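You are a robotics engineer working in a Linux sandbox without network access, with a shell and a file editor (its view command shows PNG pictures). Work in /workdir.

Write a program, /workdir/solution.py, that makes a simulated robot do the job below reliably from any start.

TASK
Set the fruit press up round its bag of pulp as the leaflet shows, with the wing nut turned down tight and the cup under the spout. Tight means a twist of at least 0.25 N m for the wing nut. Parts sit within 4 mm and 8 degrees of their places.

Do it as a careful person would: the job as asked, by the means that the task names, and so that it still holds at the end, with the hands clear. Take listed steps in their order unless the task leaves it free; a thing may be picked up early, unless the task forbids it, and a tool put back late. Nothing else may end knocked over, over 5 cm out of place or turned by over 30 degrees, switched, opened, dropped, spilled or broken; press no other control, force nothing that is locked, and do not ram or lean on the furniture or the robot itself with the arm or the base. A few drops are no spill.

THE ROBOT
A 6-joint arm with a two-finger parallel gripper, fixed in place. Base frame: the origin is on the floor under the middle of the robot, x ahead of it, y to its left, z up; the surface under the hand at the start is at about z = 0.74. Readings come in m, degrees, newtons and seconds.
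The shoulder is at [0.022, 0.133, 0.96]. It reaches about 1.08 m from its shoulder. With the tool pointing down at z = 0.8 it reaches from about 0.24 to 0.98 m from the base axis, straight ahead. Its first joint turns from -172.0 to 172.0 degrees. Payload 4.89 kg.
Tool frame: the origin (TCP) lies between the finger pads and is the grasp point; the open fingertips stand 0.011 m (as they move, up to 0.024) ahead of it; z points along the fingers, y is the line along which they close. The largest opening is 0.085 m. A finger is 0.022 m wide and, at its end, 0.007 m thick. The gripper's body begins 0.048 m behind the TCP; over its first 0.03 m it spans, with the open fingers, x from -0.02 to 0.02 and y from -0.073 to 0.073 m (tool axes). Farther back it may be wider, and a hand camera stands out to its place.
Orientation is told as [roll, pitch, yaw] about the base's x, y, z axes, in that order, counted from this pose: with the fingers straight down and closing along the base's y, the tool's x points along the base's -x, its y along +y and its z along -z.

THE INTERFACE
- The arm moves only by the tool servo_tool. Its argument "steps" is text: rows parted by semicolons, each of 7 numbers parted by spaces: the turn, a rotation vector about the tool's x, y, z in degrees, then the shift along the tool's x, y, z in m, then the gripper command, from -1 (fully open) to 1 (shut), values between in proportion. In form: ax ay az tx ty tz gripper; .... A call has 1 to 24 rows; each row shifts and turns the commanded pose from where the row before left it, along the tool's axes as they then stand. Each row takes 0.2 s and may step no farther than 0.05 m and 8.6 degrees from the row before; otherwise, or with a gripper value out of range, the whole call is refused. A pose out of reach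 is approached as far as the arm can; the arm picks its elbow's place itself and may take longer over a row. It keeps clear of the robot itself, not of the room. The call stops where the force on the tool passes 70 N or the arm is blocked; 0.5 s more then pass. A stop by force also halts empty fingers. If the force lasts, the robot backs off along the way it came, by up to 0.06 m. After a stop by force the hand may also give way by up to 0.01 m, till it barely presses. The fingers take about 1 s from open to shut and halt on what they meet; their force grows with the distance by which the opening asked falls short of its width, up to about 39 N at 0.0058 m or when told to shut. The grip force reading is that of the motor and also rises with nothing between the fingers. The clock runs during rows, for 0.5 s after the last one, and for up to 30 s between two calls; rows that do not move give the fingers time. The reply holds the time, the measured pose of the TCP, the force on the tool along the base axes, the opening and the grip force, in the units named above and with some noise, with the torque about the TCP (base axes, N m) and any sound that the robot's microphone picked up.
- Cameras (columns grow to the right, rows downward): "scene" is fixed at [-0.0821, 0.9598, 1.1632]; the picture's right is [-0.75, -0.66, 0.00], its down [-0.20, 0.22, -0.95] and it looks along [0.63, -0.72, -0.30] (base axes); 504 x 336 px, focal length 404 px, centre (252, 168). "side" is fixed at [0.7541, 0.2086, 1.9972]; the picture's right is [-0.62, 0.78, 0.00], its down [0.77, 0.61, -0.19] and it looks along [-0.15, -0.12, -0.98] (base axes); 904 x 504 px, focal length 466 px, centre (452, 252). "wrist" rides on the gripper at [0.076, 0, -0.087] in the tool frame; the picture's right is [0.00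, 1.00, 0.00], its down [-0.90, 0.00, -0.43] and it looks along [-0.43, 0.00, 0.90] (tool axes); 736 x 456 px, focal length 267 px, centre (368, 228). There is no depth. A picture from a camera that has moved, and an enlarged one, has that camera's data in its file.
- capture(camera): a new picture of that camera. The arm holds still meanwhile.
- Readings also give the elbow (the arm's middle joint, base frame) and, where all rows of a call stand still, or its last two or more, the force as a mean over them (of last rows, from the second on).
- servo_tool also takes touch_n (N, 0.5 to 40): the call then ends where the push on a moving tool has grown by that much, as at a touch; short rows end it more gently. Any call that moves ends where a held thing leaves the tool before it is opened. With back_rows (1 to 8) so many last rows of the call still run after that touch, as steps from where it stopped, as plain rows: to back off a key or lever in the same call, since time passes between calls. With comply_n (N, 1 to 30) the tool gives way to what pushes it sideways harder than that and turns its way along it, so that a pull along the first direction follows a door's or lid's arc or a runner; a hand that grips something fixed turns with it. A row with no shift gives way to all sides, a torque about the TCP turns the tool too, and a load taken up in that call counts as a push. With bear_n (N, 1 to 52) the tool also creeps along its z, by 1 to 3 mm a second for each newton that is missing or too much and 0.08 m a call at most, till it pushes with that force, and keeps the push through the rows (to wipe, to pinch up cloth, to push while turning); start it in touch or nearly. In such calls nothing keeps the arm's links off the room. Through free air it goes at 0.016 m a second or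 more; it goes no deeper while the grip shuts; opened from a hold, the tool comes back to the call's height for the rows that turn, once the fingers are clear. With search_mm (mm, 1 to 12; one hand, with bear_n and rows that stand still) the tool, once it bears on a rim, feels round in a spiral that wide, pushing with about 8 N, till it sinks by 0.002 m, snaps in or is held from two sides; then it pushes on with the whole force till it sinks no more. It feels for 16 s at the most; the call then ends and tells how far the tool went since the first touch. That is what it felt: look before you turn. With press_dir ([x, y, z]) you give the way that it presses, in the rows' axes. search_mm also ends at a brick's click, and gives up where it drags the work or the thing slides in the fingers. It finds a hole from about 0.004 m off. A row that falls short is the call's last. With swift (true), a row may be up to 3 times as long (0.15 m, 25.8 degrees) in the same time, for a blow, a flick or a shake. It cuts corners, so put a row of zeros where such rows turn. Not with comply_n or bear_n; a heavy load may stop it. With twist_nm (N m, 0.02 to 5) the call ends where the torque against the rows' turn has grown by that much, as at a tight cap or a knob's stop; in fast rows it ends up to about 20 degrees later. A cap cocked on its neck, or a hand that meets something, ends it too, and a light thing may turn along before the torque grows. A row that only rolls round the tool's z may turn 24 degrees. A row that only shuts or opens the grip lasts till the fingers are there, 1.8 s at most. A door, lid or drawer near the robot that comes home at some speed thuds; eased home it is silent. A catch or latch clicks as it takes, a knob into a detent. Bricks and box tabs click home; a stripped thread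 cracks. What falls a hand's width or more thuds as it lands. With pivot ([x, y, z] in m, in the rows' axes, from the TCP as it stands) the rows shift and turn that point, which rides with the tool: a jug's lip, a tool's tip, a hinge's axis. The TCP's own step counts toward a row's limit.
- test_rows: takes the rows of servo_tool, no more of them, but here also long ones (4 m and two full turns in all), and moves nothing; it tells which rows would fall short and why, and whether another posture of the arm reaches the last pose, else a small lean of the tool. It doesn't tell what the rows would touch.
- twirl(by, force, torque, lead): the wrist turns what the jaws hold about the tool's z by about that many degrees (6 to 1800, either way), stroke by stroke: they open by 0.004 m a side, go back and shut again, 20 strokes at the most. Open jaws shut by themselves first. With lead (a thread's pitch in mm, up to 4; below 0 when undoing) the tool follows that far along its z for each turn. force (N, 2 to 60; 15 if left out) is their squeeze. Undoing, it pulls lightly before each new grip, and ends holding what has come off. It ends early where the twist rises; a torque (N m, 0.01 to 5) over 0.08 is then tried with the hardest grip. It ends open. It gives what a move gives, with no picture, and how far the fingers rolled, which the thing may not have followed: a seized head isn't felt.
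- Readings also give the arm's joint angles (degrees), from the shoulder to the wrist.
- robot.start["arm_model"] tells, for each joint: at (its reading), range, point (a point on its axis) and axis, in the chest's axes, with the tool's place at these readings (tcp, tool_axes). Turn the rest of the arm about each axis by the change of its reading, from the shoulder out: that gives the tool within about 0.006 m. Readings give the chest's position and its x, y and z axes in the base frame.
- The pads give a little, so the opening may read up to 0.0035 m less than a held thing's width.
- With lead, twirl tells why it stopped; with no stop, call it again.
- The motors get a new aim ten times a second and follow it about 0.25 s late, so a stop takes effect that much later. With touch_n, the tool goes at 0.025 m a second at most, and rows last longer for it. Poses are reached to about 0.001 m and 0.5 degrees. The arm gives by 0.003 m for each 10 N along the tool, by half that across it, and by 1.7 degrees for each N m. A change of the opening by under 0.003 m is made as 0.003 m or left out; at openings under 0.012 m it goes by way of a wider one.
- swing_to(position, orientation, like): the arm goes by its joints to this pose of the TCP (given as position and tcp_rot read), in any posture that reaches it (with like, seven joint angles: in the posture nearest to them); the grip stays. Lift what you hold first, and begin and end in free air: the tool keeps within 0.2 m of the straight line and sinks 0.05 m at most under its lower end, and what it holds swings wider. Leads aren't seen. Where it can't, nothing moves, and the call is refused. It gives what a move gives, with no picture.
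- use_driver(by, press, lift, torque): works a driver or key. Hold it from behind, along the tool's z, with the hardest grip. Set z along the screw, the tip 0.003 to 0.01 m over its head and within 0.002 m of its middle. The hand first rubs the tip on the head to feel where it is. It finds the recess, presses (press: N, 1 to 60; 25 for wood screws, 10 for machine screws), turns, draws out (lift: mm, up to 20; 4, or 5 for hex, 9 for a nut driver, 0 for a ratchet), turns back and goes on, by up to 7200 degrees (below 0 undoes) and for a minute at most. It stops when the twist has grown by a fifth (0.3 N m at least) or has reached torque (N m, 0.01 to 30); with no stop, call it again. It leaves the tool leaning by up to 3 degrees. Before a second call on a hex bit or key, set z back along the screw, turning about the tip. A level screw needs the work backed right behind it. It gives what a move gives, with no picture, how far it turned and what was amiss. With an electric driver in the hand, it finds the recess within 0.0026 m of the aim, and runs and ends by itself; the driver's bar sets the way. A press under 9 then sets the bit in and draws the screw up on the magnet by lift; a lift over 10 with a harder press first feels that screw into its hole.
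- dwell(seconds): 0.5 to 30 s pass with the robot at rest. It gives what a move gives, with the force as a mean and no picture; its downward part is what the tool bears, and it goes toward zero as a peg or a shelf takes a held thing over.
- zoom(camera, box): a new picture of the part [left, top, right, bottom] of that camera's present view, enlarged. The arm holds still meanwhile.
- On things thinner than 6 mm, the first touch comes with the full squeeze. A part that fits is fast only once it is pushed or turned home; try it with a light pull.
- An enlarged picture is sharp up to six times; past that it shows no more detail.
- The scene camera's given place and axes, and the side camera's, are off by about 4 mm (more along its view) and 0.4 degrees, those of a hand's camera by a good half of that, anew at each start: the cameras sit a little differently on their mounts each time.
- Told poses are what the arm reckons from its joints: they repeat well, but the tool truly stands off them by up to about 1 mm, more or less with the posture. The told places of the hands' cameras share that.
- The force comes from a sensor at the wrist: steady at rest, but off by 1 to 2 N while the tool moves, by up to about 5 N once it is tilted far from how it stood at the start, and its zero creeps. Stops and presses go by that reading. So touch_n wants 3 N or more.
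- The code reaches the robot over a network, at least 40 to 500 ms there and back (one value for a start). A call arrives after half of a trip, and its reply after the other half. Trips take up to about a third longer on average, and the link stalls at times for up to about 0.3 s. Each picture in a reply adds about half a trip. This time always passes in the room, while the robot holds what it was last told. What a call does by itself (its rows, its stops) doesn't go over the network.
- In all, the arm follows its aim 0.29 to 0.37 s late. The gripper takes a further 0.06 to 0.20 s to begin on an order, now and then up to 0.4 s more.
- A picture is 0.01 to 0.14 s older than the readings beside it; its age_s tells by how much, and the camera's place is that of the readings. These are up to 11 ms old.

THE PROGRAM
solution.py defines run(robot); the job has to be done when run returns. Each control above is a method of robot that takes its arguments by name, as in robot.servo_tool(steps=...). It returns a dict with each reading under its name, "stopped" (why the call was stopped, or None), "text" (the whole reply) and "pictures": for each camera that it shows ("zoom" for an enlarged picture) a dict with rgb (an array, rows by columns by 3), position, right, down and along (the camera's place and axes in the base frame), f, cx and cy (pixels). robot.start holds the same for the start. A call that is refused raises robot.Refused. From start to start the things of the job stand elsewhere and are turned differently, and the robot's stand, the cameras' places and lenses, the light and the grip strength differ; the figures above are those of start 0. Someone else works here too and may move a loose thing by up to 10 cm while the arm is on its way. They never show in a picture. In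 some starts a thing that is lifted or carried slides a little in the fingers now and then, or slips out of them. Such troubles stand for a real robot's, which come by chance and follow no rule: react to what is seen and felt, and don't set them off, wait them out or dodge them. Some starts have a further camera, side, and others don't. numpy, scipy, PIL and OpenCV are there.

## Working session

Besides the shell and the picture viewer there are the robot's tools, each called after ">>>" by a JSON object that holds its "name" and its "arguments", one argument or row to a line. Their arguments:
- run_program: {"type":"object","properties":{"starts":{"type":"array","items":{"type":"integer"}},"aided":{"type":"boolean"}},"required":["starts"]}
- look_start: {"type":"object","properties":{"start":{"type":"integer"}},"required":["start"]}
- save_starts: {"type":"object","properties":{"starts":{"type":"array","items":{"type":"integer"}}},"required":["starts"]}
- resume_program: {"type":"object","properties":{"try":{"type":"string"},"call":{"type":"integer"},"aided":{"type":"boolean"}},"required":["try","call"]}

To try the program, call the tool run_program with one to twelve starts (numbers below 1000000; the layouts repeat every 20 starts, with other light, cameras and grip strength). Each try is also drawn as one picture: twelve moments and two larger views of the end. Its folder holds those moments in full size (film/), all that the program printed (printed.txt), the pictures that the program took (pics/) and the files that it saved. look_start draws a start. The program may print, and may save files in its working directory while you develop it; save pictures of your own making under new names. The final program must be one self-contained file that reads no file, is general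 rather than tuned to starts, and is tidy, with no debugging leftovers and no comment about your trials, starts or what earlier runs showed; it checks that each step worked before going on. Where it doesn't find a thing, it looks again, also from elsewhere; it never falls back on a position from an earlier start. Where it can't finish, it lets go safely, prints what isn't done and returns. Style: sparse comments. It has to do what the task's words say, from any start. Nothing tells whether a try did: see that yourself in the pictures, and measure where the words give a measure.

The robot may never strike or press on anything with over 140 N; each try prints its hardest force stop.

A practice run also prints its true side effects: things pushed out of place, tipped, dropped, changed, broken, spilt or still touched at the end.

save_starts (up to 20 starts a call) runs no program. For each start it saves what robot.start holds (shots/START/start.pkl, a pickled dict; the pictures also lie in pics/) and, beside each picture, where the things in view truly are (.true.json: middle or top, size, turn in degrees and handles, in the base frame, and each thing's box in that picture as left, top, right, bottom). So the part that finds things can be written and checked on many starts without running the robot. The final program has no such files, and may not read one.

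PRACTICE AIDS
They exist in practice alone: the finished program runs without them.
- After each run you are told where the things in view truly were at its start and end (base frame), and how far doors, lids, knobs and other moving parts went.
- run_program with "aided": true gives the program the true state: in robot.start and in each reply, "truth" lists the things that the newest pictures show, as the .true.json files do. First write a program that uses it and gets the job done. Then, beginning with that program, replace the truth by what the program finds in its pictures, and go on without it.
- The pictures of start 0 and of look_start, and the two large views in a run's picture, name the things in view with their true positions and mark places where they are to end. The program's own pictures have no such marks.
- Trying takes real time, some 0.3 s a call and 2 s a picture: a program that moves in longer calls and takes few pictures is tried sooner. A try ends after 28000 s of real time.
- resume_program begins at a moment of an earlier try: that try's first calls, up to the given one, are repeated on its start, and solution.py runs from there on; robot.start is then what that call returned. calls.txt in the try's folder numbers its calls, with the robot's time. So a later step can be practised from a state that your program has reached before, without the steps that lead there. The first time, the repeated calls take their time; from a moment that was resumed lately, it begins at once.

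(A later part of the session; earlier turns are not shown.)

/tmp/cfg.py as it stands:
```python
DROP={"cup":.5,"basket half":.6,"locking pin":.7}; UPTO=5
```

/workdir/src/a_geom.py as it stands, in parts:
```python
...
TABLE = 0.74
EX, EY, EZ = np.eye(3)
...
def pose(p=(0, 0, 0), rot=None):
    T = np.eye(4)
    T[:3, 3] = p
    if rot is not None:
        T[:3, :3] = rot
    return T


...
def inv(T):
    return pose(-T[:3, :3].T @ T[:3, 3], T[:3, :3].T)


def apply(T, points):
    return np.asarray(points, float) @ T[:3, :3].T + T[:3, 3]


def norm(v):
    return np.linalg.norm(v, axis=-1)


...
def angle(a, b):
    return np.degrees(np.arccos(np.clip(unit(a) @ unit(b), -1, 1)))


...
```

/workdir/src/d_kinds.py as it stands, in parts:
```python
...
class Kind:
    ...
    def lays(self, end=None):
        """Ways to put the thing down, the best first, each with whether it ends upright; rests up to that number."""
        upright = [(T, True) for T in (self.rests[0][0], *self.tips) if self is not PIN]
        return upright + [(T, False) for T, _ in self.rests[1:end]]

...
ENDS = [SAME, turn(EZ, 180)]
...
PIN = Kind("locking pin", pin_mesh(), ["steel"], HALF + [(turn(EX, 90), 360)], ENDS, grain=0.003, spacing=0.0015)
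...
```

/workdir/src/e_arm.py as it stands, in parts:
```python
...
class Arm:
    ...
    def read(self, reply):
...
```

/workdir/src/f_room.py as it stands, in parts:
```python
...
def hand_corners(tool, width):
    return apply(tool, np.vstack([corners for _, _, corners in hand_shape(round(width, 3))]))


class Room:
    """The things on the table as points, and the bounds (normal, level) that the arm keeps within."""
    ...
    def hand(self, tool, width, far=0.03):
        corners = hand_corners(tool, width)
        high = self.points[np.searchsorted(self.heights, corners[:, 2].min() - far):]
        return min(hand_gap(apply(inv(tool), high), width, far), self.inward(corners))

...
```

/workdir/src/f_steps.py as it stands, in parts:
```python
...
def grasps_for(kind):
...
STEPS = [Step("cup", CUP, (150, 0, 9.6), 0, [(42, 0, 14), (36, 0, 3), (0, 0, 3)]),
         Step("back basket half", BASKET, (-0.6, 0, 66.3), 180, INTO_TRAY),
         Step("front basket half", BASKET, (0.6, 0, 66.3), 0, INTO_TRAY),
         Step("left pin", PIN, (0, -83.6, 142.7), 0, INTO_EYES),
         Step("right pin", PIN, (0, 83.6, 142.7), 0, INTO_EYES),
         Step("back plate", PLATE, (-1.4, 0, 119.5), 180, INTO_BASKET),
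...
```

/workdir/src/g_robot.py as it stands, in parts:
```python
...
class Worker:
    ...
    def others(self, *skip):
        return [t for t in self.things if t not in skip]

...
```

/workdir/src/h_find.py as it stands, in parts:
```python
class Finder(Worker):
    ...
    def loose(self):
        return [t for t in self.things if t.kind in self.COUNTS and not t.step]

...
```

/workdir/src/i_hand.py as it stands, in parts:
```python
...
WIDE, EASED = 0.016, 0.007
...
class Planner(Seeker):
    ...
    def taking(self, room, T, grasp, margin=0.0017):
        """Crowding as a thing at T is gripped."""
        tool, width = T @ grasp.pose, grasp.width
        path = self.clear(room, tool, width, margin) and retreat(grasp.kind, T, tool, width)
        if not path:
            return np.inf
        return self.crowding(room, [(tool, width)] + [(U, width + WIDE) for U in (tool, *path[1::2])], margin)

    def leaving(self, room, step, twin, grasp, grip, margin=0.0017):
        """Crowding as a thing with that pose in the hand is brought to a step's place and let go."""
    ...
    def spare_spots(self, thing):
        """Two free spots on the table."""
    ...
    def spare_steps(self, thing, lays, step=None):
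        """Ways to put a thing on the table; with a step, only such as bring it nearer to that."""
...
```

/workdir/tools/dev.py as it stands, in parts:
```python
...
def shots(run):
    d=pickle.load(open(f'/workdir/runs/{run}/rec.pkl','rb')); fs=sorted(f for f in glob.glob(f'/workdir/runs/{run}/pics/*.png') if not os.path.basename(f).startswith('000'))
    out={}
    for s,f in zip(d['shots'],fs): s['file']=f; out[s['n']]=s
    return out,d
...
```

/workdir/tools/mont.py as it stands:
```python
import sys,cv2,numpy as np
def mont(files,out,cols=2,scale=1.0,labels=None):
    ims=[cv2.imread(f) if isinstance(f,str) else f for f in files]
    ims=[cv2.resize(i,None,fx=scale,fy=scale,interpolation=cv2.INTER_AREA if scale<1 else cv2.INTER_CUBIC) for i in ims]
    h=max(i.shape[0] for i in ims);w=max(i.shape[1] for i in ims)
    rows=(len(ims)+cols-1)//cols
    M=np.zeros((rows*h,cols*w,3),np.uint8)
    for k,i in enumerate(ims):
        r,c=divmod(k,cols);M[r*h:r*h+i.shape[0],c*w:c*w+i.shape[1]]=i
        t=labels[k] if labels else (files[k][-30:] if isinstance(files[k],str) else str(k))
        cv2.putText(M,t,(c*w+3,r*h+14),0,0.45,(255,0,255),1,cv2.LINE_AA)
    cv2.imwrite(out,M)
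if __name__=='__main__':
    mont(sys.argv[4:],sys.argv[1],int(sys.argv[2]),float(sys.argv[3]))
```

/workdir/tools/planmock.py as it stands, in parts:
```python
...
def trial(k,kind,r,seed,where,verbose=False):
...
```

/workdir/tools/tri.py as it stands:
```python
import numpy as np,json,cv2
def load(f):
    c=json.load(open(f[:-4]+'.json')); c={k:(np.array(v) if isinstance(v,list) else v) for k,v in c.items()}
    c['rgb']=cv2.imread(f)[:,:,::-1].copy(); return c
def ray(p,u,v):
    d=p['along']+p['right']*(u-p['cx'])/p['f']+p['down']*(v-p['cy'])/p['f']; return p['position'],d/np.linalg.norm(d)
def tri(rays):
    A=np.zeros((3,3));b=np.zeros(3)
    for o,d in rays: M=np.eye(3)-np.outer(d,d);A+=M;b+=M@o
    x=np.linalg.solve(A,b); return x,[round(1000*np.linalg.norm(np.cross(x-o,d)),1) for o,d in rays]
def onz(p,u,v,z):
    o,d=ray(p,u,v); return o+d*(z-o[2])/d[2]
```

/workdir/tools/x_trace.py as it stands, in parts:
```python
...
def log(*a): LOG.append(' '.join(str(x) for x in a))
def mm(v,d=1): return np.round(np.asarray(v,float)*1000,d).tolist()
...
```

```bash
cd /workdir; export OMP_NUM_THREADS=1; cat > /tmp/dbg.py <<'E'
__name__='x'; exec(open('/workdir/tools/planmock.py').read())
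for k,seed in ((10,1),(3,0),(5,6),(17,2)):
    ok,l,job,m=trial(k,PIN,1,seed,'t'); print(ok,l[:200])
    if ok: continue
    t=[t for t in job.loose() if t.kind is PIN][0]; room=Room(job.others(t),job.bounds); step=STEPS[4]
    R=PIN.rests[1][0]; n1=n2=n3=0
    for g in grasps_for(PIN):
        if not g.fits: continue
        for tw in ENDS:
            A=t.pose@tw@g.pose
            if angle(A[:3,2],-EZ)<72 and np.isfinite(job.taking(room,t.pose@tw,g)): n1+=1
            B=job.press.pose@step.target@tw@g.pose
            if 15<angle(B[:3,2],-EZ)<72 and abs(g.pose[0,1])>.9 and g.cost<6:
                n2+=1; c=job.leaving(room,step,tw,g,inv(g.pose))
                if np.isfinite(c): n3+=1; print('   place',np.round((g.pose@g.pads)[:3,3]*1000),round(angle(B[:3,2],-EZ)),np.round((inv(job.press.pose)@B)[:3,2],1),end=';') if angle(B[:3,2],-EZ)>50 else 0
    print('takes',n1,'places',n3,'of',n2,'spots',[mm(apply(inv(m.P),p),0) for p in job.spare_spots(t)],[len(s.twins) for s in job.spare_steps(t,PIN.lays(2),step)])
E
python3 /tmp/dbg.py | cut -c1-900
```

```text
False 10/1 [23.0, 170.0, 3.0] yaw-98 8s ! no locking pin is found that can be gri
   place [ 0.  0. 20.] 70 [-0.  -0.9 -0.3];   place [ 0.  0. 20.] 70 [-0.  -0.9 -0.3];   place [ 0.  0. 20.] 65 [-0.  -0.9 -0.4];   place [ 0.  0. 20.] 65 [-0.  -0.9 -0.4];   place [ 0.  0. 20.] 60 [-0.  -0.9 -0.5];   place [ 0.  0. 20.] 60 [-0.  -0.9 -0.5];   place [ 0.  0. 20.] 53 [-0.  -0.8 -0.6];   place [ 0.  0. 20.] 53 [-0.  -0.8 -0.6];   place [ 0.  0. 20.] 70 [ 0.  -0.9 -0.3];   place [ 0.  0. 20.] 70 [ 0.  -0.9 -0.3];   place [ 0.  0. 20.] 65 [ 0.  -0.9 -0.4];   place [ 0.  0. 20.] 65 [ 0.  -0.9 -0.4];   place [ 0.  0. 20.] 60 [-0.  -0.9 -0.5];   place [ 0.  0. 20.] 60 [-0.  -0.9 -0.5];   place [ 0.  0. 20.] 53 [ 0.  -0.8 -0.6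];   place [ 0.  0. 20.] 53 [ 0.  -0.8 -0.6];   place [ 0.  0. 20.] 70 [-0.  -0.9 -0.3];   place [ 0.  0. 20.] 70 [-0.  -0.9 -0.3];   place [ 0.  0. 20.] 65 [-0.  -0.9 -0.4];   place [ 0.  0. 20.] 65 [-0.  -0.9 -0.4];   place [ 0.  0. 20.] 60 [-0.  -0.9 -0.
False 3/0 [102.0, 153.0, 3.0] yaw-111 8s ! no locking pin is found that can be gri
   place [ 0.  0. 20.] 70 [-0.  -0.9 -0.3];   place [ 0.  0. 20.] 70 [-0.  -0.9 -0.3];   place [ 0.  0. 20.] 65 [-0.  -0.9 -0.4];   place [ 0.  0. 20.] 65 [-0.  -0.9 -0.4];   place [ 0.  0. 20.] 60 [-0.  -0.9 -0.5];   place [ 0.  0. 20.] 60 [-0.  -0.9 -0.5];   place [ 0.  0. 20.] 53 [-0.  -0.8 -0.6];   place [ 0.  0. 20.] 53 [-0.  -0.8 -0.6];   place [ 0.  0. 20.] 70 [ 0.  -0.9 -0.3];   place [ 0.  0. 20.] 70 [ 0.  -0.9 -0.3];   place [ 0.  0. 20.] 65 [ 0.  -0.9 -0.4];   place [ 0.  0. 20.] 65 [ 0.  -0.9 -0.4];   place [ 0.  0. 20.] 60 [ 0.  -0.9 -0.5];   place [ 0.  0. 20.] 60 [ 0.  -0.9 -0.5];   place [ 0.  0. 20.] 53 [-0.  -0.8 -0.6];   place [ 0.  0. 20.] 53 [-0.  -0.8 -0.6];   place [ 0.  0. 20.] 70 [-0.  -0.9 -0.3];   place [ 0.  0. 20.] 70 [-0.  -0.9 -0.3];   place [ 0.  0. 20.] 65 [-0.  -0.9 -0.4];   place [ 0.  0. 20.] 65 [-0.  -0.9 -0.4];   place [ 0.  0. 20.] 60 [-0.  -0.9 -0.
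False 5/6 [45.0, 130.0, 3.0] yaw-6 5s ! no locking pin is found that can be gri
   place [ 0.  0. 20.] 70 [-0.  -0.9 -0.3];   place [ 0.  0. 20.] 70 [-0.  -0.9 -0.3];   place [ 0.  0. 20.] 65 [-0.  -0.9 -0.4];   place [ 0.  0. 20.] 65 [-0.  -0.9 -0.4];   place [ 0.  0. 20.] 60 [-0.  -0.9 -0.5];   place [ 0.  0. 20.] 60 [-0.  -0.9 -0.5];   place [ 0.  0. 20.] 53 [-0.  -0.8 -0.6];   place [ 0.  0. 20.] 53 [-0.  -0.8 -0.6];   place [ 0.  0. 20.] 70 [-0.  -0.9 -0.3];   place [ 0.  0. 20.] 70 [-0.  -0.9 -0.3];   place [ 0.  0. 20.] 65 [ 0.  -0.9 -0.4];   place [ 0.  0. 20.] 65 [ 0.  -0.9 -0.4];   place [ 0.  0. 20.] 60 [ 0.  -0.9 -0.5];   place [ 0.  0. 20.] 60 [ 0.  -0.9 -0.5];   place [ 0.  0. 20.] 53 [ 0.  -0.8 -0.6];   place [ 0.  0. 20.] 53 [ 0.  -0.8 -0.6];   place [ 0.  0. 20.] 70 [-0.  -0.9 -0.3];   place [ 0.  0. 20.] 70 [-0.  -0.9 -0.3];   place [ 0.  0. 20.] 65 [-0.  -0.9 -0.4];   place [ 0.  0. 20.] 65 [-0.  -0.9 -0.4];   place [ 0.  0. 20.] 60 [-0.  -0.9 -0.
True 17/2 [185.0, 138.0, 3.0] yaw-168 10s SPARE w21.8 at[0,3,11] bite0 lean 10/10 1.2s | w21.8 at[0,4,15] bite0 lean 30/60 0.2s
```

```bash
cd /workdir; export OMP_NUM_THREADS=1; sed -i "s/n3+=1; print.*/n3+=1/" /tmp/dbg.py; cat >> /tmp/dbg.py <<'E'
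    print([ (u.kind.name,mm(apply(inv(m.P),u.middle),0)) for u in job.others(t) if norm((u.middle-t.middle)[:2])<.11])
    for g in grasps_for(PIN):
        A=t.pose@g.pose
        if g.cost>=6 and angle(A[:3,2],-EZ)<12: print('  ',g.fits,round(angle(A[:3,2],-EZ)),[round(1000*room.hand(A,g.width+w),1) for w in (0,.007,WIDE)],round(1000*(hand_corners(A,g.width)[:,2].min()-TABLE),1))
E
python3 /tmp/dbg.py | cut -c1-400
```

```text
False 10/1 [23.0, 170.0, 3.0] yaw-98 9s ! no locking pin is found that can be gri
takes 0 places 644 of 1156 spots [[120.0, -420.0, 0.0], [-20.0, -240.0, 0.0]] [24, 22]
[('half moon plate', [-51.0, 196.0, 13.0]), ('half moon plate', [72.0, 181.0, 13.0])]
   True 0 [np.float64(-5.1), np.float64(-5.1), np.float64(-5.1)] 1.5
   False 10 [np.float64(-2.5), np.float64(-3.4), np.float64(-2.9)] -0.4
   False 10 [np.float64(-6.4), np.float64(-6.4), np.float64(-6.4)] -0.4
   True 0 [np.float64(-2.5), np.float64(-3.4), np.float64(-2.9)] 1.5
   False 10 [np.float64(-2.5), np.float64(-3.4), np.float64(-2.9)] -0.4
   False 10 [np.float64(-3.2), np.float64(-3.4), np.float64(-2.9)] -0.4
False 3/0 [102.0, 153.0, 3.0] yaw-111 8s ! no locking pin is found that can be gri
takes 0 places 644 of 1156 spots [[80.0, -240.0, 0.0], [-20.0, -240.0, 0.0]] [24, 22]
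[('half moon plate', [63.0, 216.0, 13.0]), ('pin holder', [173.0, 193.0, 12.0])]
   True 0 [np.float64(0.1), np.float64(-2.1), np.float64(-3.3)] 1.5
   False 10 [np.float64(0.1), np.float64(-1.8), np.float64(-3.0)] -0.4
   False 10 [np.float64(-0.3), np.float64(-2.7), np.float64(-3.5)] -0.4
   True 0 [np.float64(0.1), np.float64(-2.1), np.float64(-3.3)] 1.5
   False 10 [np.float64(0.1), np.float64(-1.8), np.float64(-3.0)] -0.4
   False 10 [np.float64(-0.3), np.float64(-2.7), np.float64(-3.5)] -0.4
False 5/6 [45.0, 130.0, 3.0] yaw-6 5s ! no locking pin is found that can be gri
takes 0 places 644 of 1156 spots [[40.0, -240.0, 0.0], [40.0, -340.0, 0.0]] [24, 24]
[('half moon plate', [88.0, 204.0, 13.0])]
   True 0 [np.float64(-6.5), np.float64(-6.4), np.float64(-6.2)] 1.5
   False 10 [np.float64(-7.3), np.float64(-6.4), np.float64(-7.2)] -0.4
   False 10 [np.float64(-6.4), np.float64(-6.4), np.float64(-6.4)] -0.4
   True 0 [np.float64(-6.5), np.float64(-6.4), np.float64(-6.2)] 1.5
   False 10 [np.float64(-7.3), np.float64(-6.4), np.float64(-7.2)] -0.4
   False 10 [np.float64(-6.4), np.float64(-6.4), np.float64(-6.4)] -0.4
True 17/2 [185.0, 138.0, 3.0] yaw-168 10s SPARE w21.8 at[0,3,11] bite0 lean 10/10 1.2s | w21.8 at[0,4,15] bite0 lean 30/60 0.3s
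```

>>> {"name": "run_program", "arguments": {
  "starts": [2,3,4,5,9,12],
  "aided": true
}}

```text
start 2: the program ran to its end; ended at 2313 s after 789 calls; force stops 0; side effects: none; picture: runs/016_start2/film.png
truly, at the start (base frame, m): basket half middle [0.914, 0.241, 0.784], turned 90.0 degrees; locking pin middle [0.541, -0.182, 0.769], turned -89.0 degrees; half moon plate middle [0.767, -0.121, 0.753], turned -12.0 degrees; basket half middle [0.697, 0.298, 0.784], turned -61.0 degrees; locking pin middle [0.54, -0.138, 0.769], turned -89.0 degrees; half moon plate middle [0.64, -0.142, 0.753], turned -94.0 degrees; press block middle [0.555, -0.269, 0.75], turned -96.0 degrees; press block middle [0.629, -0.336, 0.75], turned -64.0 degrees; press block middle [0.722, -0.361, 0.75], turned -86.0 degrees; press block middle [0.766, -0.217, 0.75], turned 148.0 degrees; pressure disc middle [0.749, 0.513, 0.749], turned 162.0 degrees; thrust washer middle [0.799, -0.434, 0.744], turned 21.0 degrees; enamel cup middle [0.585, 0.511, 0.761], turned -57.0 degrees; wing nut middle [0.555, 0.281, 0.753], turned -111.0 degrees
truly, at the end (base frame, m): basket half middle [0.914, 0.241, 0.784], turned 90.0 degrees; locking pin middle [0.541, -0.182, 0.769], turned -89.0 degrees; half moon plate middle [0.767, -0.121, 0.753], turned -12.0 degrees; basket half middle [0.697, 0.298, 0.784], turned -61.0 degrees; locking pin middle [0.54, -0.138, 0.769], turned -89.0 degrees; half moon plate middle [0.64, -0.142, 0.753], turned -94.0 degrees; press block middle [0.555, -0.269, 0.75], turned -96.0 degrees; press block middle [0.629, -0.336, 0.75], turned -64.0 degrees; press block middle [0.722, -0.361, 0.75], turned -86.0 degrees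; press block middle [0.766, -0.217, 0.75], turned 148.0 degrees; pressure disc middle [0.749, 0.513, 0.749], turned 162.0 degrees; thrust washer middle [0.799, -0.434, 0.744], turned 21.0 degrees; enamel cup middle [0.281, 0.524, 0.027], turned -57.0 degrees; wing nut middle [0.555, 0.281, 0.753], turned -111.0 degrees; leaflet middle [0.98, -0.18, 0.873], turned -84.0 degrees
EXC ).kind.name} is found that can be gripped")
<run_path>.Trouble: no cup is found that can be gripped

troubles: 6

start 3: the program ran to its end; ended at 2823 s after 948 calls; force stops 0; side effects: none; picture: runs/016_start3/film.png
truly, at the start (base frame, m): basket half middle [0.85, 0.228, 0.784], turned -52.0 degrees; locking pin middle [0.609, -0.214, 0.769], turned -93.0 degrees; half moon plate middle [0.856, -0.154, 0.753], turned -55.0 degrees; basket half middle [0.7, 0.22, 0.784], turned -91.0 degrees; locking pin middle [0.611, -0.17, 0.769], turned -93.0 degrees; half moon plate middle [0.72, -0.214, 0.753], turned -103.0 degrees; press block middle [0.882, -0.33, 0.75], turned -32.0 degrees; press block middle [0.666, -0.345, 0.75], turned -79.0 degrees; press block middle [0.725, -0.491, 0.75], turned -50.0 degrees; press block middle [0.796, -0.38, 0.75], turned -77.0 degrees; pressure disc middle [0.752, 0.396, 0.749], turned 103.0 degrees; thrust washer middle [0.583, -0.282, 0.744], turned 145.0 degrees; enamel cup middle [0.745, 0.486, 0.761], turned -164.0 degrees; wing nut middle [0.602, 0.364, 0.753], turned 70.0 degrees; pin holder middle [0.61, -0.192, 0.752], turned -93.0 degrees
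truly, at the end (base frame, m): basket half middle [0.85, 0.228, 0.784], turned -52.0 degrees; locking pin middle [0.609, -0.214, 0.769], turned -93.0 degrees; half moon plate middle [0.856, -0.154, 0.753], turned -55.0 degrees; basket half middle [0.7, 0.22, 0.784], turned -91.0 degrees; locking pin middle [0.611, -0.17, 0.769], turned -93.0 degrees; half moon plate middle [0.72, -0.214, 0.753], turned -103.0 degrees; press block middle [0.882, -0.33, 0.75], turned -32.0 degrees; press block middle [0.666, -0.345, 0.75], turned -79.0 degrees; press block middle [0.725, -0.491, 0.75], turned -50.0 degrees; press block middle [0.796, -0.38, 0.75], turned -77.0 degrees; pressure disc middle [0.752, 0.396, 0.749], turned 103.0 degrees; thrust washer middle [0.583, -0.282, 0.744], turned 145.0 degrees; enamel cup middle [-0.975, -0.36, 0.027], turned 105.0 degrees; wing nut middle [0.602, 0.364, 0.753], turned 70.0 degrees
EXC ).kind.name} is found that can be gripped")
<run_path>.Trouble: no cup is found that can be gripped

troubles: 6

start 4: the program ran to its end; ended at 803 s after 285 calls; force stops 0; side effects: none; picture: runs/016_start4/film.png
truly, at the start (base frame, m): basket half middle [0.832, 0.42, 0.784], turned 158.0 degrees; locking pin middle [0.567, -0.047, 0.769], turned -60.0 degrees; half moon plate middle [0.769, -0.045, 0.753], turned -15.0 degrees; basket half middle [0.664, 0.385, 0.784], turned -102.0 degrees; locking pin middle [0.545, -0.009, 0.769], turned -60.0 degrees; half moon plate middle [0.651, -0.065, 0.753], turned -90.0 degrees; press block middle [0.802, -0.212, 0.75], turned -84.0 degrees; press block middle [0.681, -0.197, 0.75], turned 23.0 degrees; press block middle [0.555, -0.226, 0.75], turned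 -84.0 degrees; press block middle [0.682, -0.282, 0.75], turned -141.0 degrees; pressure disc middle [0.646, 0.572, 0.749], turned -174.0 degrees; thrust washer middle [0.511, 0.064, 0.744], turned -69.0 degrees; enamel cup middle [0.546, 0.562, 0.761], turned -87.0 degrees; wing nut middle [0.536, 0.353, 0.753], turned -108.0 degrees; pin holder middle [0.556, -0.028, 0.752], turned -60.0 degrees
truly, at the end (base frame, m): basket half middle [0.69, 0.151, 0.85], turned 90.0 degrees; locking pin middle [0.73, 0.234, 0.886], turned 88.0 degrees; half moon plate middle [0.769, -0.045, 0.753], turned -15.0 degrees; basket half middle [0.769, 0.15, 0.85], turned -90.0 degrees; locking pin middle [0.613, -0.021, 0.749], turned -4.0 degrees; half moon plate middle [0.652, -0.065, 0.753], turned -90.0 degrees; press block middle [0.802, -0.212, 0.75], turned -84.0 degrees; press block middle [0.681, -0.197, 0.75], turned 23.0 degrees; press block middle [0.555, -0.226, 0.75], turned -84.0 degrees; press block middle [0.682, -0.282, 0.75], turned -141.0 degrees; pressure disc middle [0.646, 0.572, 0.749], turned -174.0 degrees; thrust washer middle [0.511, 0.064, 0.744], turned -69.0 degrees; enamel cup middle [0.58, 0.15, 0.771], turned -113.0 degrees; wing nut middle [0.536, 0.353, 0.753], turned -108.0 degrees; pin holder middle [0.556, -0.028, 0.752], turned -60.0 degrees; leaflet middle [0.988, -0.161, 0.873], turned -96.0 degrees
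EXC ame} is found that can be gripped")
<run_path>.Trouble: no locking pin is found that can be gripped

troubles: 7

start 5: the program ran to its end; ended at 3416 s after 1661 calls; force stops 0; side effects: fp half1 on the floor; picture: runs/016_start5/film.png
truly, at the start (base frame, m): basket half middle [0.687, -0.532, 0.784], turned -30.0 degrees; locking pin middle [0.098, -0.528, 0.769], turned -134.0 degrees; half moon plate middle [0.255, -0.691, 0.753], turned 138.0 degrees; basket half middle [0.637, -0.221, 0.784], turned -125.0 degrees; locking pin middle [0.129, -0.496, 0.769], turned -134.0 degrees; half moon plate middle [0.166, -0.593, 0.753], turned -134.0 degrees; press block middle [0.046, -0.603, 0.75], turned 133.0 degrees; press block middle [-0.022, -0.701, 0.75], turned -29.0 degrees; press block middle [0.11, -0.726, 0.75], turned -152.0 degrees; press block middle [0.055, -0.836, 0.75], turned -150.0 degrees; pressure disc middle [0.606, -0.086, 0.749], turned -36.0 degrees; thrust washer middle [-0.066, -0.761, 0.744], turned -15.0 degrees; enamel cup middle [0.443, -0.187, 0.761], turned 110.0 degrees; wing nut middle [0.338, -0.27, 0.753], turned -147.0 degrees
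truly, at the end (base frame, m): basket half middle [0.403, -0.542, 0.85], turned -135.0 degrees; locking pin middle [0.098, -0.528, 0.769], turned -134.0 degrees; half moon plate middle [0.255, -0.691, 0.753], turned 138.0 degrees; basket half middle [0.019, -0.988, 0.035], turned 31.0 degrees; locking pin middle [0.129, -0.496, 0.769], turned -134.0 degrees; half moon plate middle [0.166, -0.593, 0.753], turned -134.0 degrees; press block middle [0.046, -0.603, 0.75], turned 133.0 degrees; press block middle [-0.022, -0.701, 0.75], turned -29.0 degrees; press block middle [0.11, -0.726, 0.75], turned -152.0 degrees; press block middle [0.055, -0.836, 0.75], turned -150.0 degrees; pressure disc middle [0.606, -0.086, 0.749], turned -36.0 degrees; thrust washer middle [-0.066, -0.761, 0.744], turned -15.0 degrees; enamel cup middle [0.269, -0.412, 0.771], turned 55.0 degrees; wing nut middle [0.339, -0.271, 0.753], turned -150.0 degrees
EXC ame} is found that can be gripped")
<run_path>.Trouble: no basket half is found that can be gripped

troubles: 7

start 9: the program ran to its end; ended at 1428 s after 455 calls; force stops 0; side effects: none; picture: runs/016_start9/film.png
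truly, at the start (base frame, m): basket half middle [0.728, 0.338, 0.784], turned 12.0 degrees; locking pin middle [0.296, -0.081, 0.769], turned -79.0 degrees; half moon plate middle [0.558, -0.02, 0.753], turned -6.0 degrees; basket half middle [0.45, 0.41, 0.784], turned 84.0 degrees; locking pin middle [0.287, -0.037, 0.769], turned -79.0 degrees; half moon plate middle [0.393, -0.052, 0.753], turned -76.0 degrees; press block middle [0.492, -0.194, 0.75], turned 74.0 degrees; press block middle [0.597, -0.16, 0.75], turned 94.0 degrees; press block middle [0.381, -0.312, 0.75], turned -16.0 degrees; press block middle [0.602, -0.335, 0.75], turned -115.0 degrees; pressure disc middle [0.406, 0.619, 0.749], turned -146.0 degrees; thrust washer middle [0.382, -0.181, 0.744], turned -166.0 degrees; enamel cup middle [0.295, 0.614, 0.761], turned 67.0 degrees; wing nut middle [0.294, 0.478, 0.753], turned -57.0 degrees
truly, at the end (base frame, m): basket half middle [0.519, 0.15, 0.85], turned -90.0 degrees; locking pin middle [0.393, 0.007, 0.749], turned 58.0 degrees; half moon plate middle [0.558, -0.02, 0.753], turned -6.0 degrees; basket half middle [0.441, 0.149, 0.85], turned 90.0 degrees; locking pin middle [0.481, 0.233, 0.886], turned 92.0 degrees; half moon plate middle [0.392, -0.055, 0.753], turned -74.0 degrees; press block middle [0.492, -0.194, 0.75], turned 74.0 degrees; press block middle [0.597, -0.16, 0.75], turned 94.0 degrees; press block middle [0.381, -0.312, 0.75], turned -16.0 degrees; press block middle [0.602, -0.335, 0.75], turned -115.0 degrees; pressure disc middle [0.406, 0.619, 0.749], turned -146.0 degrees; thrust washer middle [0.382, -0.181, 0.744], turned -166.0 degrees; enamel cup middle [0.331, 0.15, 0.771], turned 24.0 degrees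; wing nut middle [0.294, 0.478, 0.753], turned -57.0 degrees; pin holder middle [0.291, -0.059, 0.752], turned -79.0 degrees; leaflet middle [0.767, -0.121, 0.873], turned -86.0 degrees
EXC ame} is found that can be gripped")
<run_path>.Trouble: no locking pin is found that can be gripped

troubles: 9

start 12: the program ran to its end; ended at 2592 s after 778 calls; force stops 0; side effects: none; picture: runs/016_start12/film.png
truly, at the start (base frame, m): basket half middle [0.894, 0.359, 0.784], turned -161.0 degrees; locking pin middle [0.598, -0.103, 0.769], turned -108.0 degrees; half moon plate middle [0.869, -0.093, 0.753], turned -92.0 degrees; basket half middle [0.713, 0.337, 0.784], turned -78.0 degrees; locking pin middle [0.611, -0.061, 0.769], turned -108.0 degrees; half moon plate middle [0.748, -0.11, 0.753], turned -63.0 degrees; press block middle [0.578, -0.271, 0.75], turned 95.0 degrees; press block middle [0.742, -0.356, 0.75], turned 72.0 degrees; press block middle [0.646, -0.293, 0.75], turned 52.0 degrees; press block middle [0.844, -0.298, 0.75], turned 95.0 degrees; pressure disc middle [0.907, 0.525, 0.749], turned 159.0 degrees; thrust washer middle [0.744, -0.23, 0.744], turned -39.0 degrees; enamel cup middle [0.615, 0.488, 0.761], turned 31.0 degrees; wing nut middle [0.594, 0.305, 0.753], turned -101.0 degrees
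truly, at the end (base frame, m): basket half middle [0.894, 0.359, 0.784], turned -161.0 degrees; locking pin middle [0.598, -0.103, 0.769], turned -108.0 degrees; half moon plate middle [0.869, -0.093, 0.753], turned -92.0 degrees; basket half middle [0.713, 0.337, 0.784], turned -78.0 degrees; locking pin middle [0.611, -0.061, 0.769], turned -108.0 degrees; half moon plate middle [0.748, -0.11, 0.753], turned -63.0 degrees; press block middle [0.578, -0.271, 0.75], turned 95.0 degrees; press block middle [0.742, -0.356, 0.75], turned 72.0 degrees; press block middle [0.646, -0.293, 0.75], turned 52.0 degrees; press block middle [0.844, -0.298, 0.75], turned 95.0 degrees; pressure disc middle [0.907, 0.525, 0.749], turned 159.0 degrees; thrust washer middle [0.744, -0.23, 0.744], turned -39.0 degrees; enamel cup middle [0.284, 0.021, 0.027], turned -78.0 degrees; wing nut middle [0.594, 0.305, 0.753], turned -101.0 degrees; leaflet middle [1.097, -0.224, 0.873], turned -95.0 degrees
EXC ).kind.name} is found that can be gripped")
<run_path>.Trouble: no cup is found that can be gripped

troubles: 6
```

```bash
cd /workdir; cat > tools/dl.sh <<'E'
#!/bin/bash
# drop log: dl.sh run [max lines]
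grep -e == -e DROP -e 'plan [wS]' -e '!' -e locate -e 'recover True' -e review -e in_place -e 'thud' -e END -e Error -e TEST /workdir/runs/$1/log.txt | grep -v 'left the fingers' | sed -E 's/\.0\b//g; s/, /,/g; s/ +/ /g; s/locate/L/; s/Trouble//; s/\{.*heard/heard/' | cut -c1-${3:-120} | head -${2:-30}
E
chmod +x tools/dl.sh; for k in 2 3 12; do echo "#### $k"; tools/dl.sh 016_start$k 7; done; for k in 4 5 9; do echo "#### $k"; tools/dl.sh 016_start$k 42; done
```

```text
#### 2
== 31 cup
 31 plan w56.2 at[0,0,31] bite8 lean 0/0 0.1s
 DROP 41 cup row 31/37 at [192,-0] low 68
 42 t99 heard=thud,thud
 57 L cup 0.01[271,17,25]r1+4 0.01[271,16,25]r1+3 0.00[270,-25,17]r1+1 13s
 67 L cup 0.01[256,-47,30]r1+4 0.01[258,40,26]r1+6 0.01[256,75,28]r1+7 10s
 77 L cup 0.02[259,-213,24]r1+2 0.01[257,-171,27]r1+3 0.01[258,-213,26]r1+9 10s
#### 3
== 30 cup
 30 plan w56.2 at[0,0,31] bite8 lean 0/0 0.1s
 DROP 39 cup row 35/39 at [192,-0] low 57
 40 t99 heard=thud
 55 L cup 0.02[263,240,17]r1+3 0.00[261,-81,27]r1+5 0.00[261,118,29]r1+2 10s
 65 L cup 0.01[262,76,27]r1+3 0.00[158,168,77]r1+3 0.00[262,-45,24]r1+6 16s
 75 L cup 0.02[131,-376,30]r1+2 0.01[131,-365,28]r1+8 0.01[262,-206,27]r1+4 11s
#### 12
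== 33 cup
 33 plan w56.2 at[0,0,31] bite8 lean 0/0 0.1s
 DROP 43 cup row 24/29 at [192,0] low 60
 44 t116 heard=thud
 45 t118 heard=thud
 59 L cup 0.00[263,-82,23]r1+1 0.00[262,118,28]r1+2 0.00[262,76,27]r1+4 10s
 69 L cup 0.01[266,117,28]r1+2 0.00[261,-4,25]r1+2 0.00[262,-17,25]r1+4 17s
#### 4
== 31 cup
 31 plan w56.2 at[0,0,31] bite8 lean 0/0 0.1s
 DROP 39 cup row 4/33 at [162,-358] low 31
 55 L cup 0.86[159,-378,22]r0+1 0.69[157,-381,26]r0+9 21s
 66 L cup 0.92[159,-378,22]r0+0 20s
 66 recover True [159,-378,21]r0+0T[0,0,-0]tilt0
== 66 cup
 66 plan w56.2 at[0,0,31] bite8 lean 0/0 0.1s
== 89 back basket half
 89 plan w10.1 at[70,0,78] bite11 lean 20/20 0.5s
== 107 front basket half
 107 plan w10.1 at[70,0,78] bite11 lean 20/20 0.1s
== 125 left pin
 125 plan w21.8 at[0,0,20] bite5 lean 0/0 0.2s
 DROP 135 locking pin row 10/35 at [108,98] low 48
 151 L locking p 0.79[117,170,14]r1+28 0.54[116,167,10]r1+29 0.50[186,159,31]r0+11 11s
 163 L locking p 0.79[117,171,10]r1+27 10s
 163 recover True [117,171,10]r1+27T[-0,0,-1]tilt94
== 169 left pin
 169 plan w21.8 at[0,0,20] bite5 lean 0/0 0.1s
== 189 right pin
 ! 189 choose  no locking pin is found that can be gripped
== 191 right pin
 201 L locking p 0.74[116,170,11]r1+26 0.30[-171,103,26]r0+22 0.30[119,172,2]r1+34 27s
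 213 L locking p 0.77[117,171,10]r1+27 0.57[117,175,7]r1+12 25s
 213 recover True [117,171,10]r1+27T[-0,-0,-1]tilt94
 ! 213 choose  no locking pin is found that can be gripped
== 215 right pin
 225 L locking p 0.73[116,172,12]r1+29 0.60[116,168,8]r1+18 0.59[115,165,12]r1+28 33s
 237 L locking p 0.78[117,171,10]r1+27 22s
 237 recover True [117,171,10]r1+27T[-0,0,-1]tilt94
 ! 237 choose  no locking pin is found that can be gripped
== 239 right pin
 249 L locking p 0.74[116,170,12]r1+27 0.58[112,158,31]r0+30 0.57[233,160,23]r0+17 24s
 261 L locking p 0.79[117,171,10]r1+27 30s
 261 recover True [117,171,10]r1+27T[-0,0,-1]tilt94
 ! 261 choose  no locking pin is found that can be gripped
== 263 right pin
 273 L locking p 0.77[116,172,10]r1+27 0.63[116,169,6]r1+15 0.53[227,120,24]r0+29 14s
 285 L locking p 0.77[117,171,10]r1+27 0.61[116,168,10]r1+27 19s
 285 recover True [117,171,10]r1+27T[-0,-0,-1]tilt94
 ! 285 choose  no locking pin is found that can be gripped
#### 5
== 29 cup
 29 plan w56.2 at[0,0,31] bite8 lean 0/0 0.1s
 DROP 39 cup row 9/25 at [163,-169] low 46
 55 L cup 0.83[149,-166,22]r0+1 0.62[149,-169,27]r0+9 0.62[148,-169,27]r0+9 20s
 67 L cup 0.96[149,-166,22]r0+0 7s
 67 recover True [149,-166,21]r0+0T[0,0,-0]tilt0
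== 67 cup
 67 plan w56.2 at[0,0,31] bite8 lean 0/0 0.1s
== 89 back basket half
 89 plan w10.1 at[70,0,78] bite11 lean 20/20 1.0s
== 109 front basket half
 109 plan w10.1 at[70,0,78] bite11 lean 20/20 0.1s
 DROP 117 basket half row 29/47 at [18,-118] low 172
 119 t269 heard=thud
 133 L basket ha 0.01[38,-1,109]r0+1 0.00[269,-48,36]r1+5 0.00[267,-64,38]r2+3 18s
 144 L basket ha 0.10[116,-58,53]r3+6 0.05[207,192,69]r0+0 0.03[240,-37,39]r2+4 24s
 154 L basket ha 0.01[42,-1,113]r0+1 0.01[255,-92,36]r1+3 0.00[267,-92,37]r1+2 12s
 165 L basket ha 0.03[36,1,115]r0+1 0.00[269,-5,34]r1+1 0.00[252,-12,43]r3+3 19s
 175 review gone ['pressure disc']
 175 L basket ha 0.10[-65,-90,53]r3+5 0.01[26,2,109]r0+10 0.00[269,-248,35]r1+1 13s
 175 L pressure 0.10[232,-210,19]r2+11 0.09[248,-224,14]r1+17 0.06[163,-172,18]r2+4 9s
 186 L basket ha 0.09[37,-4,109]r0+4 0.04[93,204,68]r0+2 0.04[93,198,73]r3+1 19s
 186 L pressure 0.20[263,96,17]r2+4 0.12[266,59,18]r2+4 0.12[260,145,17]r2+6 11s
 187 TEST would fall short: row 18,19,20,21,22 (row 18: the arm would meet the robot's body; short by 0.007 m and 2 degr
 188 TEST would fall short: row 18,19,20,21,22 (row 18: the arm would meet the robot's body; short by 0.008 m and 3 degr
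 189 TEST would fall short: row 18,19,20,21,22 (row 18: the arm would meet the robot's body; short by 0.016 m and 6 degr
 190 TEST would fall short: row 17,18,19,20,21,22,23,24 (row 17: the arm would meet the robot's body; short by 0.019 m a
 191 TEST would fall short: row 15,16,17,18,19,20,21,22,23,24 (row 15: the arm would meet the robot's body; short by 0.0
 192 TEST would fall short: row 15,16,17,18,19,20,21,22,23,24 (row 15: the arm would meet the robot's body; short by 0.0
 193 TEST would fall short: row 18,19,20,21,22 (row 18: the arm would meet the robot's body; short by 0.007 m and 2 degr
 194 TEST would fall short: row 18,19,20,21,22 (row 18: the arm would meet the robot's body; short by 0.008 m and 3 degr
 195 TEST would fall short: row 18,19,20,21,22 (row 18: the arm would meet the robot's body; short by 0.016 m and 6 degr
 196 TEST would fall short: row 17,18,19,20,21,22,23,24 (row 17: the arm would meet the robot's body; short by 0.019 m a
 197 TEST would fall short: row 15,16,17,18,19,20,21,22,23,24 (row 15: the arm would meet the robot's body; short by 0.0
 198 TEST would fall short: row 15,16,17,18,19,20,21,22,23,24 (row 15: the arm would meet the robot's body; short by 0.0
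 199 TEST would fall short: row 17,18,19,20,21,22 (row 17: the arm would meet the robot's body; short by 0.004 m and 1 d
 200 TEST would fall short: row 17,18,19,20,21,22 (row 17: the arm would meet the robot's body; short by 0.004 m and 1 d
 201 TEST would fall short: row 17,18,19,20,21,22,24 (row 17: the arm would meet the robot's body; short by 0.005 m and 
 202 TEST would fall short: row 16,17,18,19,20,21,23,24 (row 16: the arm would meet the robot's body; short by 0.008 m a
 203 TEST would fall short: row 15,16,17,18,19,20,21,22,23,24 (row 15: the arm would meet the robot's body; short by 0.0
 204 TEST would fall short: row 14,15,16,17,18,19,20,21,22,23,24 (row 14: the arm would meet the robot's body; short by 
 205 TEST would fall short: row 17,18,19,20,21,22 (row 17: the arm would meet the robot's body; short by 0.004 m and 1 d
#### 9
== 34 cup
 34 plan w56.2 at[0,0,31] bite8 lean 10/10 0.4s
== 55 back basket half
 55 plan w10.1 at[70,0,78] bite11 lean 20/20 1.2s
 DROP 64 basket half row 32/38 at [-43,-10] low 125
 80 L basket ha 0.78[-229,-54,44]r3+0 0.68[-229,-54,44]r0+0 0.68[-229,-54,44]r0+0 33s
 91 L basket ha 0.85[-229,-55,44]r3+0 0.72[-229,-55,44]r0+0 0.71[-229,-55,44]r0+0 28s
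 91 recover True [-229,-55,44]r3+0T[-1,1,1]tilt179
== 95 back basket half
 95 plan w10.1 at[70,0,78] bite11 lean 20/20 0.4s
== 115 front basket half
 115 plan SPARE w10.1 at[13,69,10] bite11 lean 30/61 0.7s
 143 L basket ha 0.85[-79,-300,36]r1+0 0.76[-79,-300,36]r1+0 0.76[-79,-300,36]r1+0 34s
 155 L basket ha 0.83[-79,-300,36]r1+0 0.74[-79,-300,36]r1+0 0.74[-79,-300,36]r1+0 27s
 155 recover True [-79,-300,36]r1+0T[-0,0,-1]tilt90
== 155 front basket half
 155 plan SPARE w7.8 at[9,-68,38] bite7 lean 38/53 0.5s
 ! 160 pick  the basket half has moved
 172 L basket ha 0.85[-42,-214,35]r1+0 0.78[-42,-214,35]r1+0 0.78[-42,-214,35]r1+0 35s
 184 L basket ha 0.84[-43,-213,35]r1+0 0.74[-43,-214,35]r1+0 0.74[-43,-214,35]r1+0 50s
 184 recover True [-42,-213,36]r1+0T[-0,-0,-1]tilt90
== 184 front basket half
 184 plan SPARE w7.8 at[9,-68,38] bite7 lean 38/53 1.4s
 213 L basket ha 0.79[-80,-301,44]r0+0 0.71[-80,-301,44]r3+0 0.71[-80,-301,44]r3+0 36s
 225 L basket ha 0.86[-80,-300,44]r0+0 0.74[-79,-300,45]r3+0 0.74[-79,-300,45]r3+0 31s
 225 recover True [-80,-300,44]r0+0T[-1,1,0]tilt0
== 225 front basket half
 225 plan w10.1 at[70,0,78] bite11 lean 20/20 0.4s
== 244 left pin
 244 plan w21.8 at[0,0,20] bite5 lean 30/30 1.6s
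== 266 right pin
 266 plan w21.8 at[0,0,20] bite5 lean 20/20 0.3s
 DROP 278 locking pin row 14/43 at [135,218] low 38
 294 L locking p 0.70[126,233,9]r1+20 0.68[129,233,5]r1+10 0.68[129,233,5]r1+10 19s
 305 L locking p 0.75[126,233,8]r1+12 0.58[128,232,8]r1+17 0.58[128,232,8]r1+17 11s
 305 recover True [126,233,8]r1+12T[-0,-0,-0]tilt78
== 305 right pin
 305 plan w21.8 at[0,-3,15] bite0 lean 17/65 1.4s
 ! 315 move  the arm stopped in row 13: the held thing left the tool; the commanded pose is now the measured one
 328 review gone ['half moon plate']
 328 L half moon 0.81[88,206,13]r0+1 0.44[88,206,-3]r2+1 0.43[88,205,-3]r2+1 39s
 340 L half moon 0.78[87,206,13]r0+1 0.42[87,205,13]r4+2 0.41[91,193,13]r0+0 25s
```

```bash
cd /workdir; export OMP_NUM_THREADS=1; sed -n '/== 305/,/== 4/p' runs/016_start9/log.txt | cut -c1-170 | head -40; python3 - <<'E'
exec(open('/workdir/tools/dev.py').read())
ims=[]
for r,ns in (('016_start9',(302,305,309)),('016_start4',(157,160,163))):
    S,d=shots(r); print([n for n in S if ns[0]-12<n<ns[-1]+12])
    for n in ns:
        n=min(S,key=lambda k:abs(k-n)); im=cv2.imread(S[n]['file']); ims.append(cv2.resize(im,(490,304)))
cv2.imwrite('v/m.png',np.vstack([np.hstack(ims[:3]),np.hstack(ims[3:])]))
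E
```

```text
== 305 right pin
  305 plan w21.8 at[0.0, -3.0, 15.0] bite0.0 lean 17/65 1.4s
  309 recheck True [-0.3,-2.3,-3.9][-0.2,-1.6,-0.3]
  313 pick w21.8 F[1.4, -0.8, -1.4]
    315 t910 {} STOP row 13: the held thing left the tool; the command z 99.2 F [0.1, -0.5, -0.7] M [0.09, -0.04, 0.03] w 0.0
  ! 315 move Trouble the arm stopped in row 13: the held thing left the tool; the commanded pose is now the measured one
  328 review gone ['half moon plate']
  328 locate half moon 0.81[88,206,13]r0+1 0.44[88,206,-3]r2+1 0.43[88,205,-3]r2+1 39s
  340 locate half moon 0.78[87,206,13]r0+1 0.42[87,205,13]r4+2 0.41[91,193,13]r0+0 25s
  340 recover True [87,206,13]r0+0T[-1.0,1.0,0.0]tilt0
  340 locate locking p 0.86[86,143,10]r1+18 0.70[87,147,10]r1+9 0.68[87,147,9]r1+9 25s
  352 locate locking p 0.77[86,144,9]r1+16 0.68[88,146,10]r1+1 0.68[88,146,10]r1+2 18s
  352 recover True [86,144,9]r1+16T[-1.0,1.0,-0.0]tilt104
  356 misfit lockin 1.7 2.2 0.61 at[-1.7, -83.4, 146.7] T[-1.0,-0.0,-1.0]tilt0
  359 misfit cup 1.4 0.0 1.00 at[148.6, 0.1, 31.0] T[-1.0,-0.0,0.0]tilt0
== 359 right pin
  359 plan none right pin 3.3s
  359 plan none spare place 5.1s
  359 plan none spare place 1.3s
  ! 359 choose Trouble no locking pin is found that can be gripped
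== 361 right pin
  371 locate locking p 0.83[87,144,10]r1+16 0.68[88,147,8]r1+13 0.67[88,147,8]r1+13 15s
  383 locate locking p 0.79[86,144,9]r1+16 0.70[88,146,11]r1+14 0.68[88,146,10]r1+5 17s
  383 recover True [86,144,9]r1+16T[-1.0,1.0,-0.0]tilt104
  383 plan none right pin 1.9s
  383 plan none spare place 2.1s
  383 plan none spare place 2.4s
  ! 383 choose Trouble no locking pin is found that can be gripped
== 385 right pin
  395 locate locking p 0.86[87,144,10]r1+13 0.69[87,147,10]r1+11 0.65[257,170,22]r0+11 27s
  407 locate locking p 0.76[87,143,10]r1+16 0.69[88,146,11]r1+15 0.69[88,146,10]r1+12 23s
  407 recover True [87,143,10]r1+16T[-0.0,0.0,-1.0]tilt104
  407 plan none right pin 1.4s
  407 plan none spare place 2.0s
  407 plan none spare place 4.0s
  ! 407 choose Trouble no locking pin is found that can be gripped
== 409 right pin
[294, 298, 301, 305, 309]
[147, 151, 155, 159, 163, 166, 169, 173]
```

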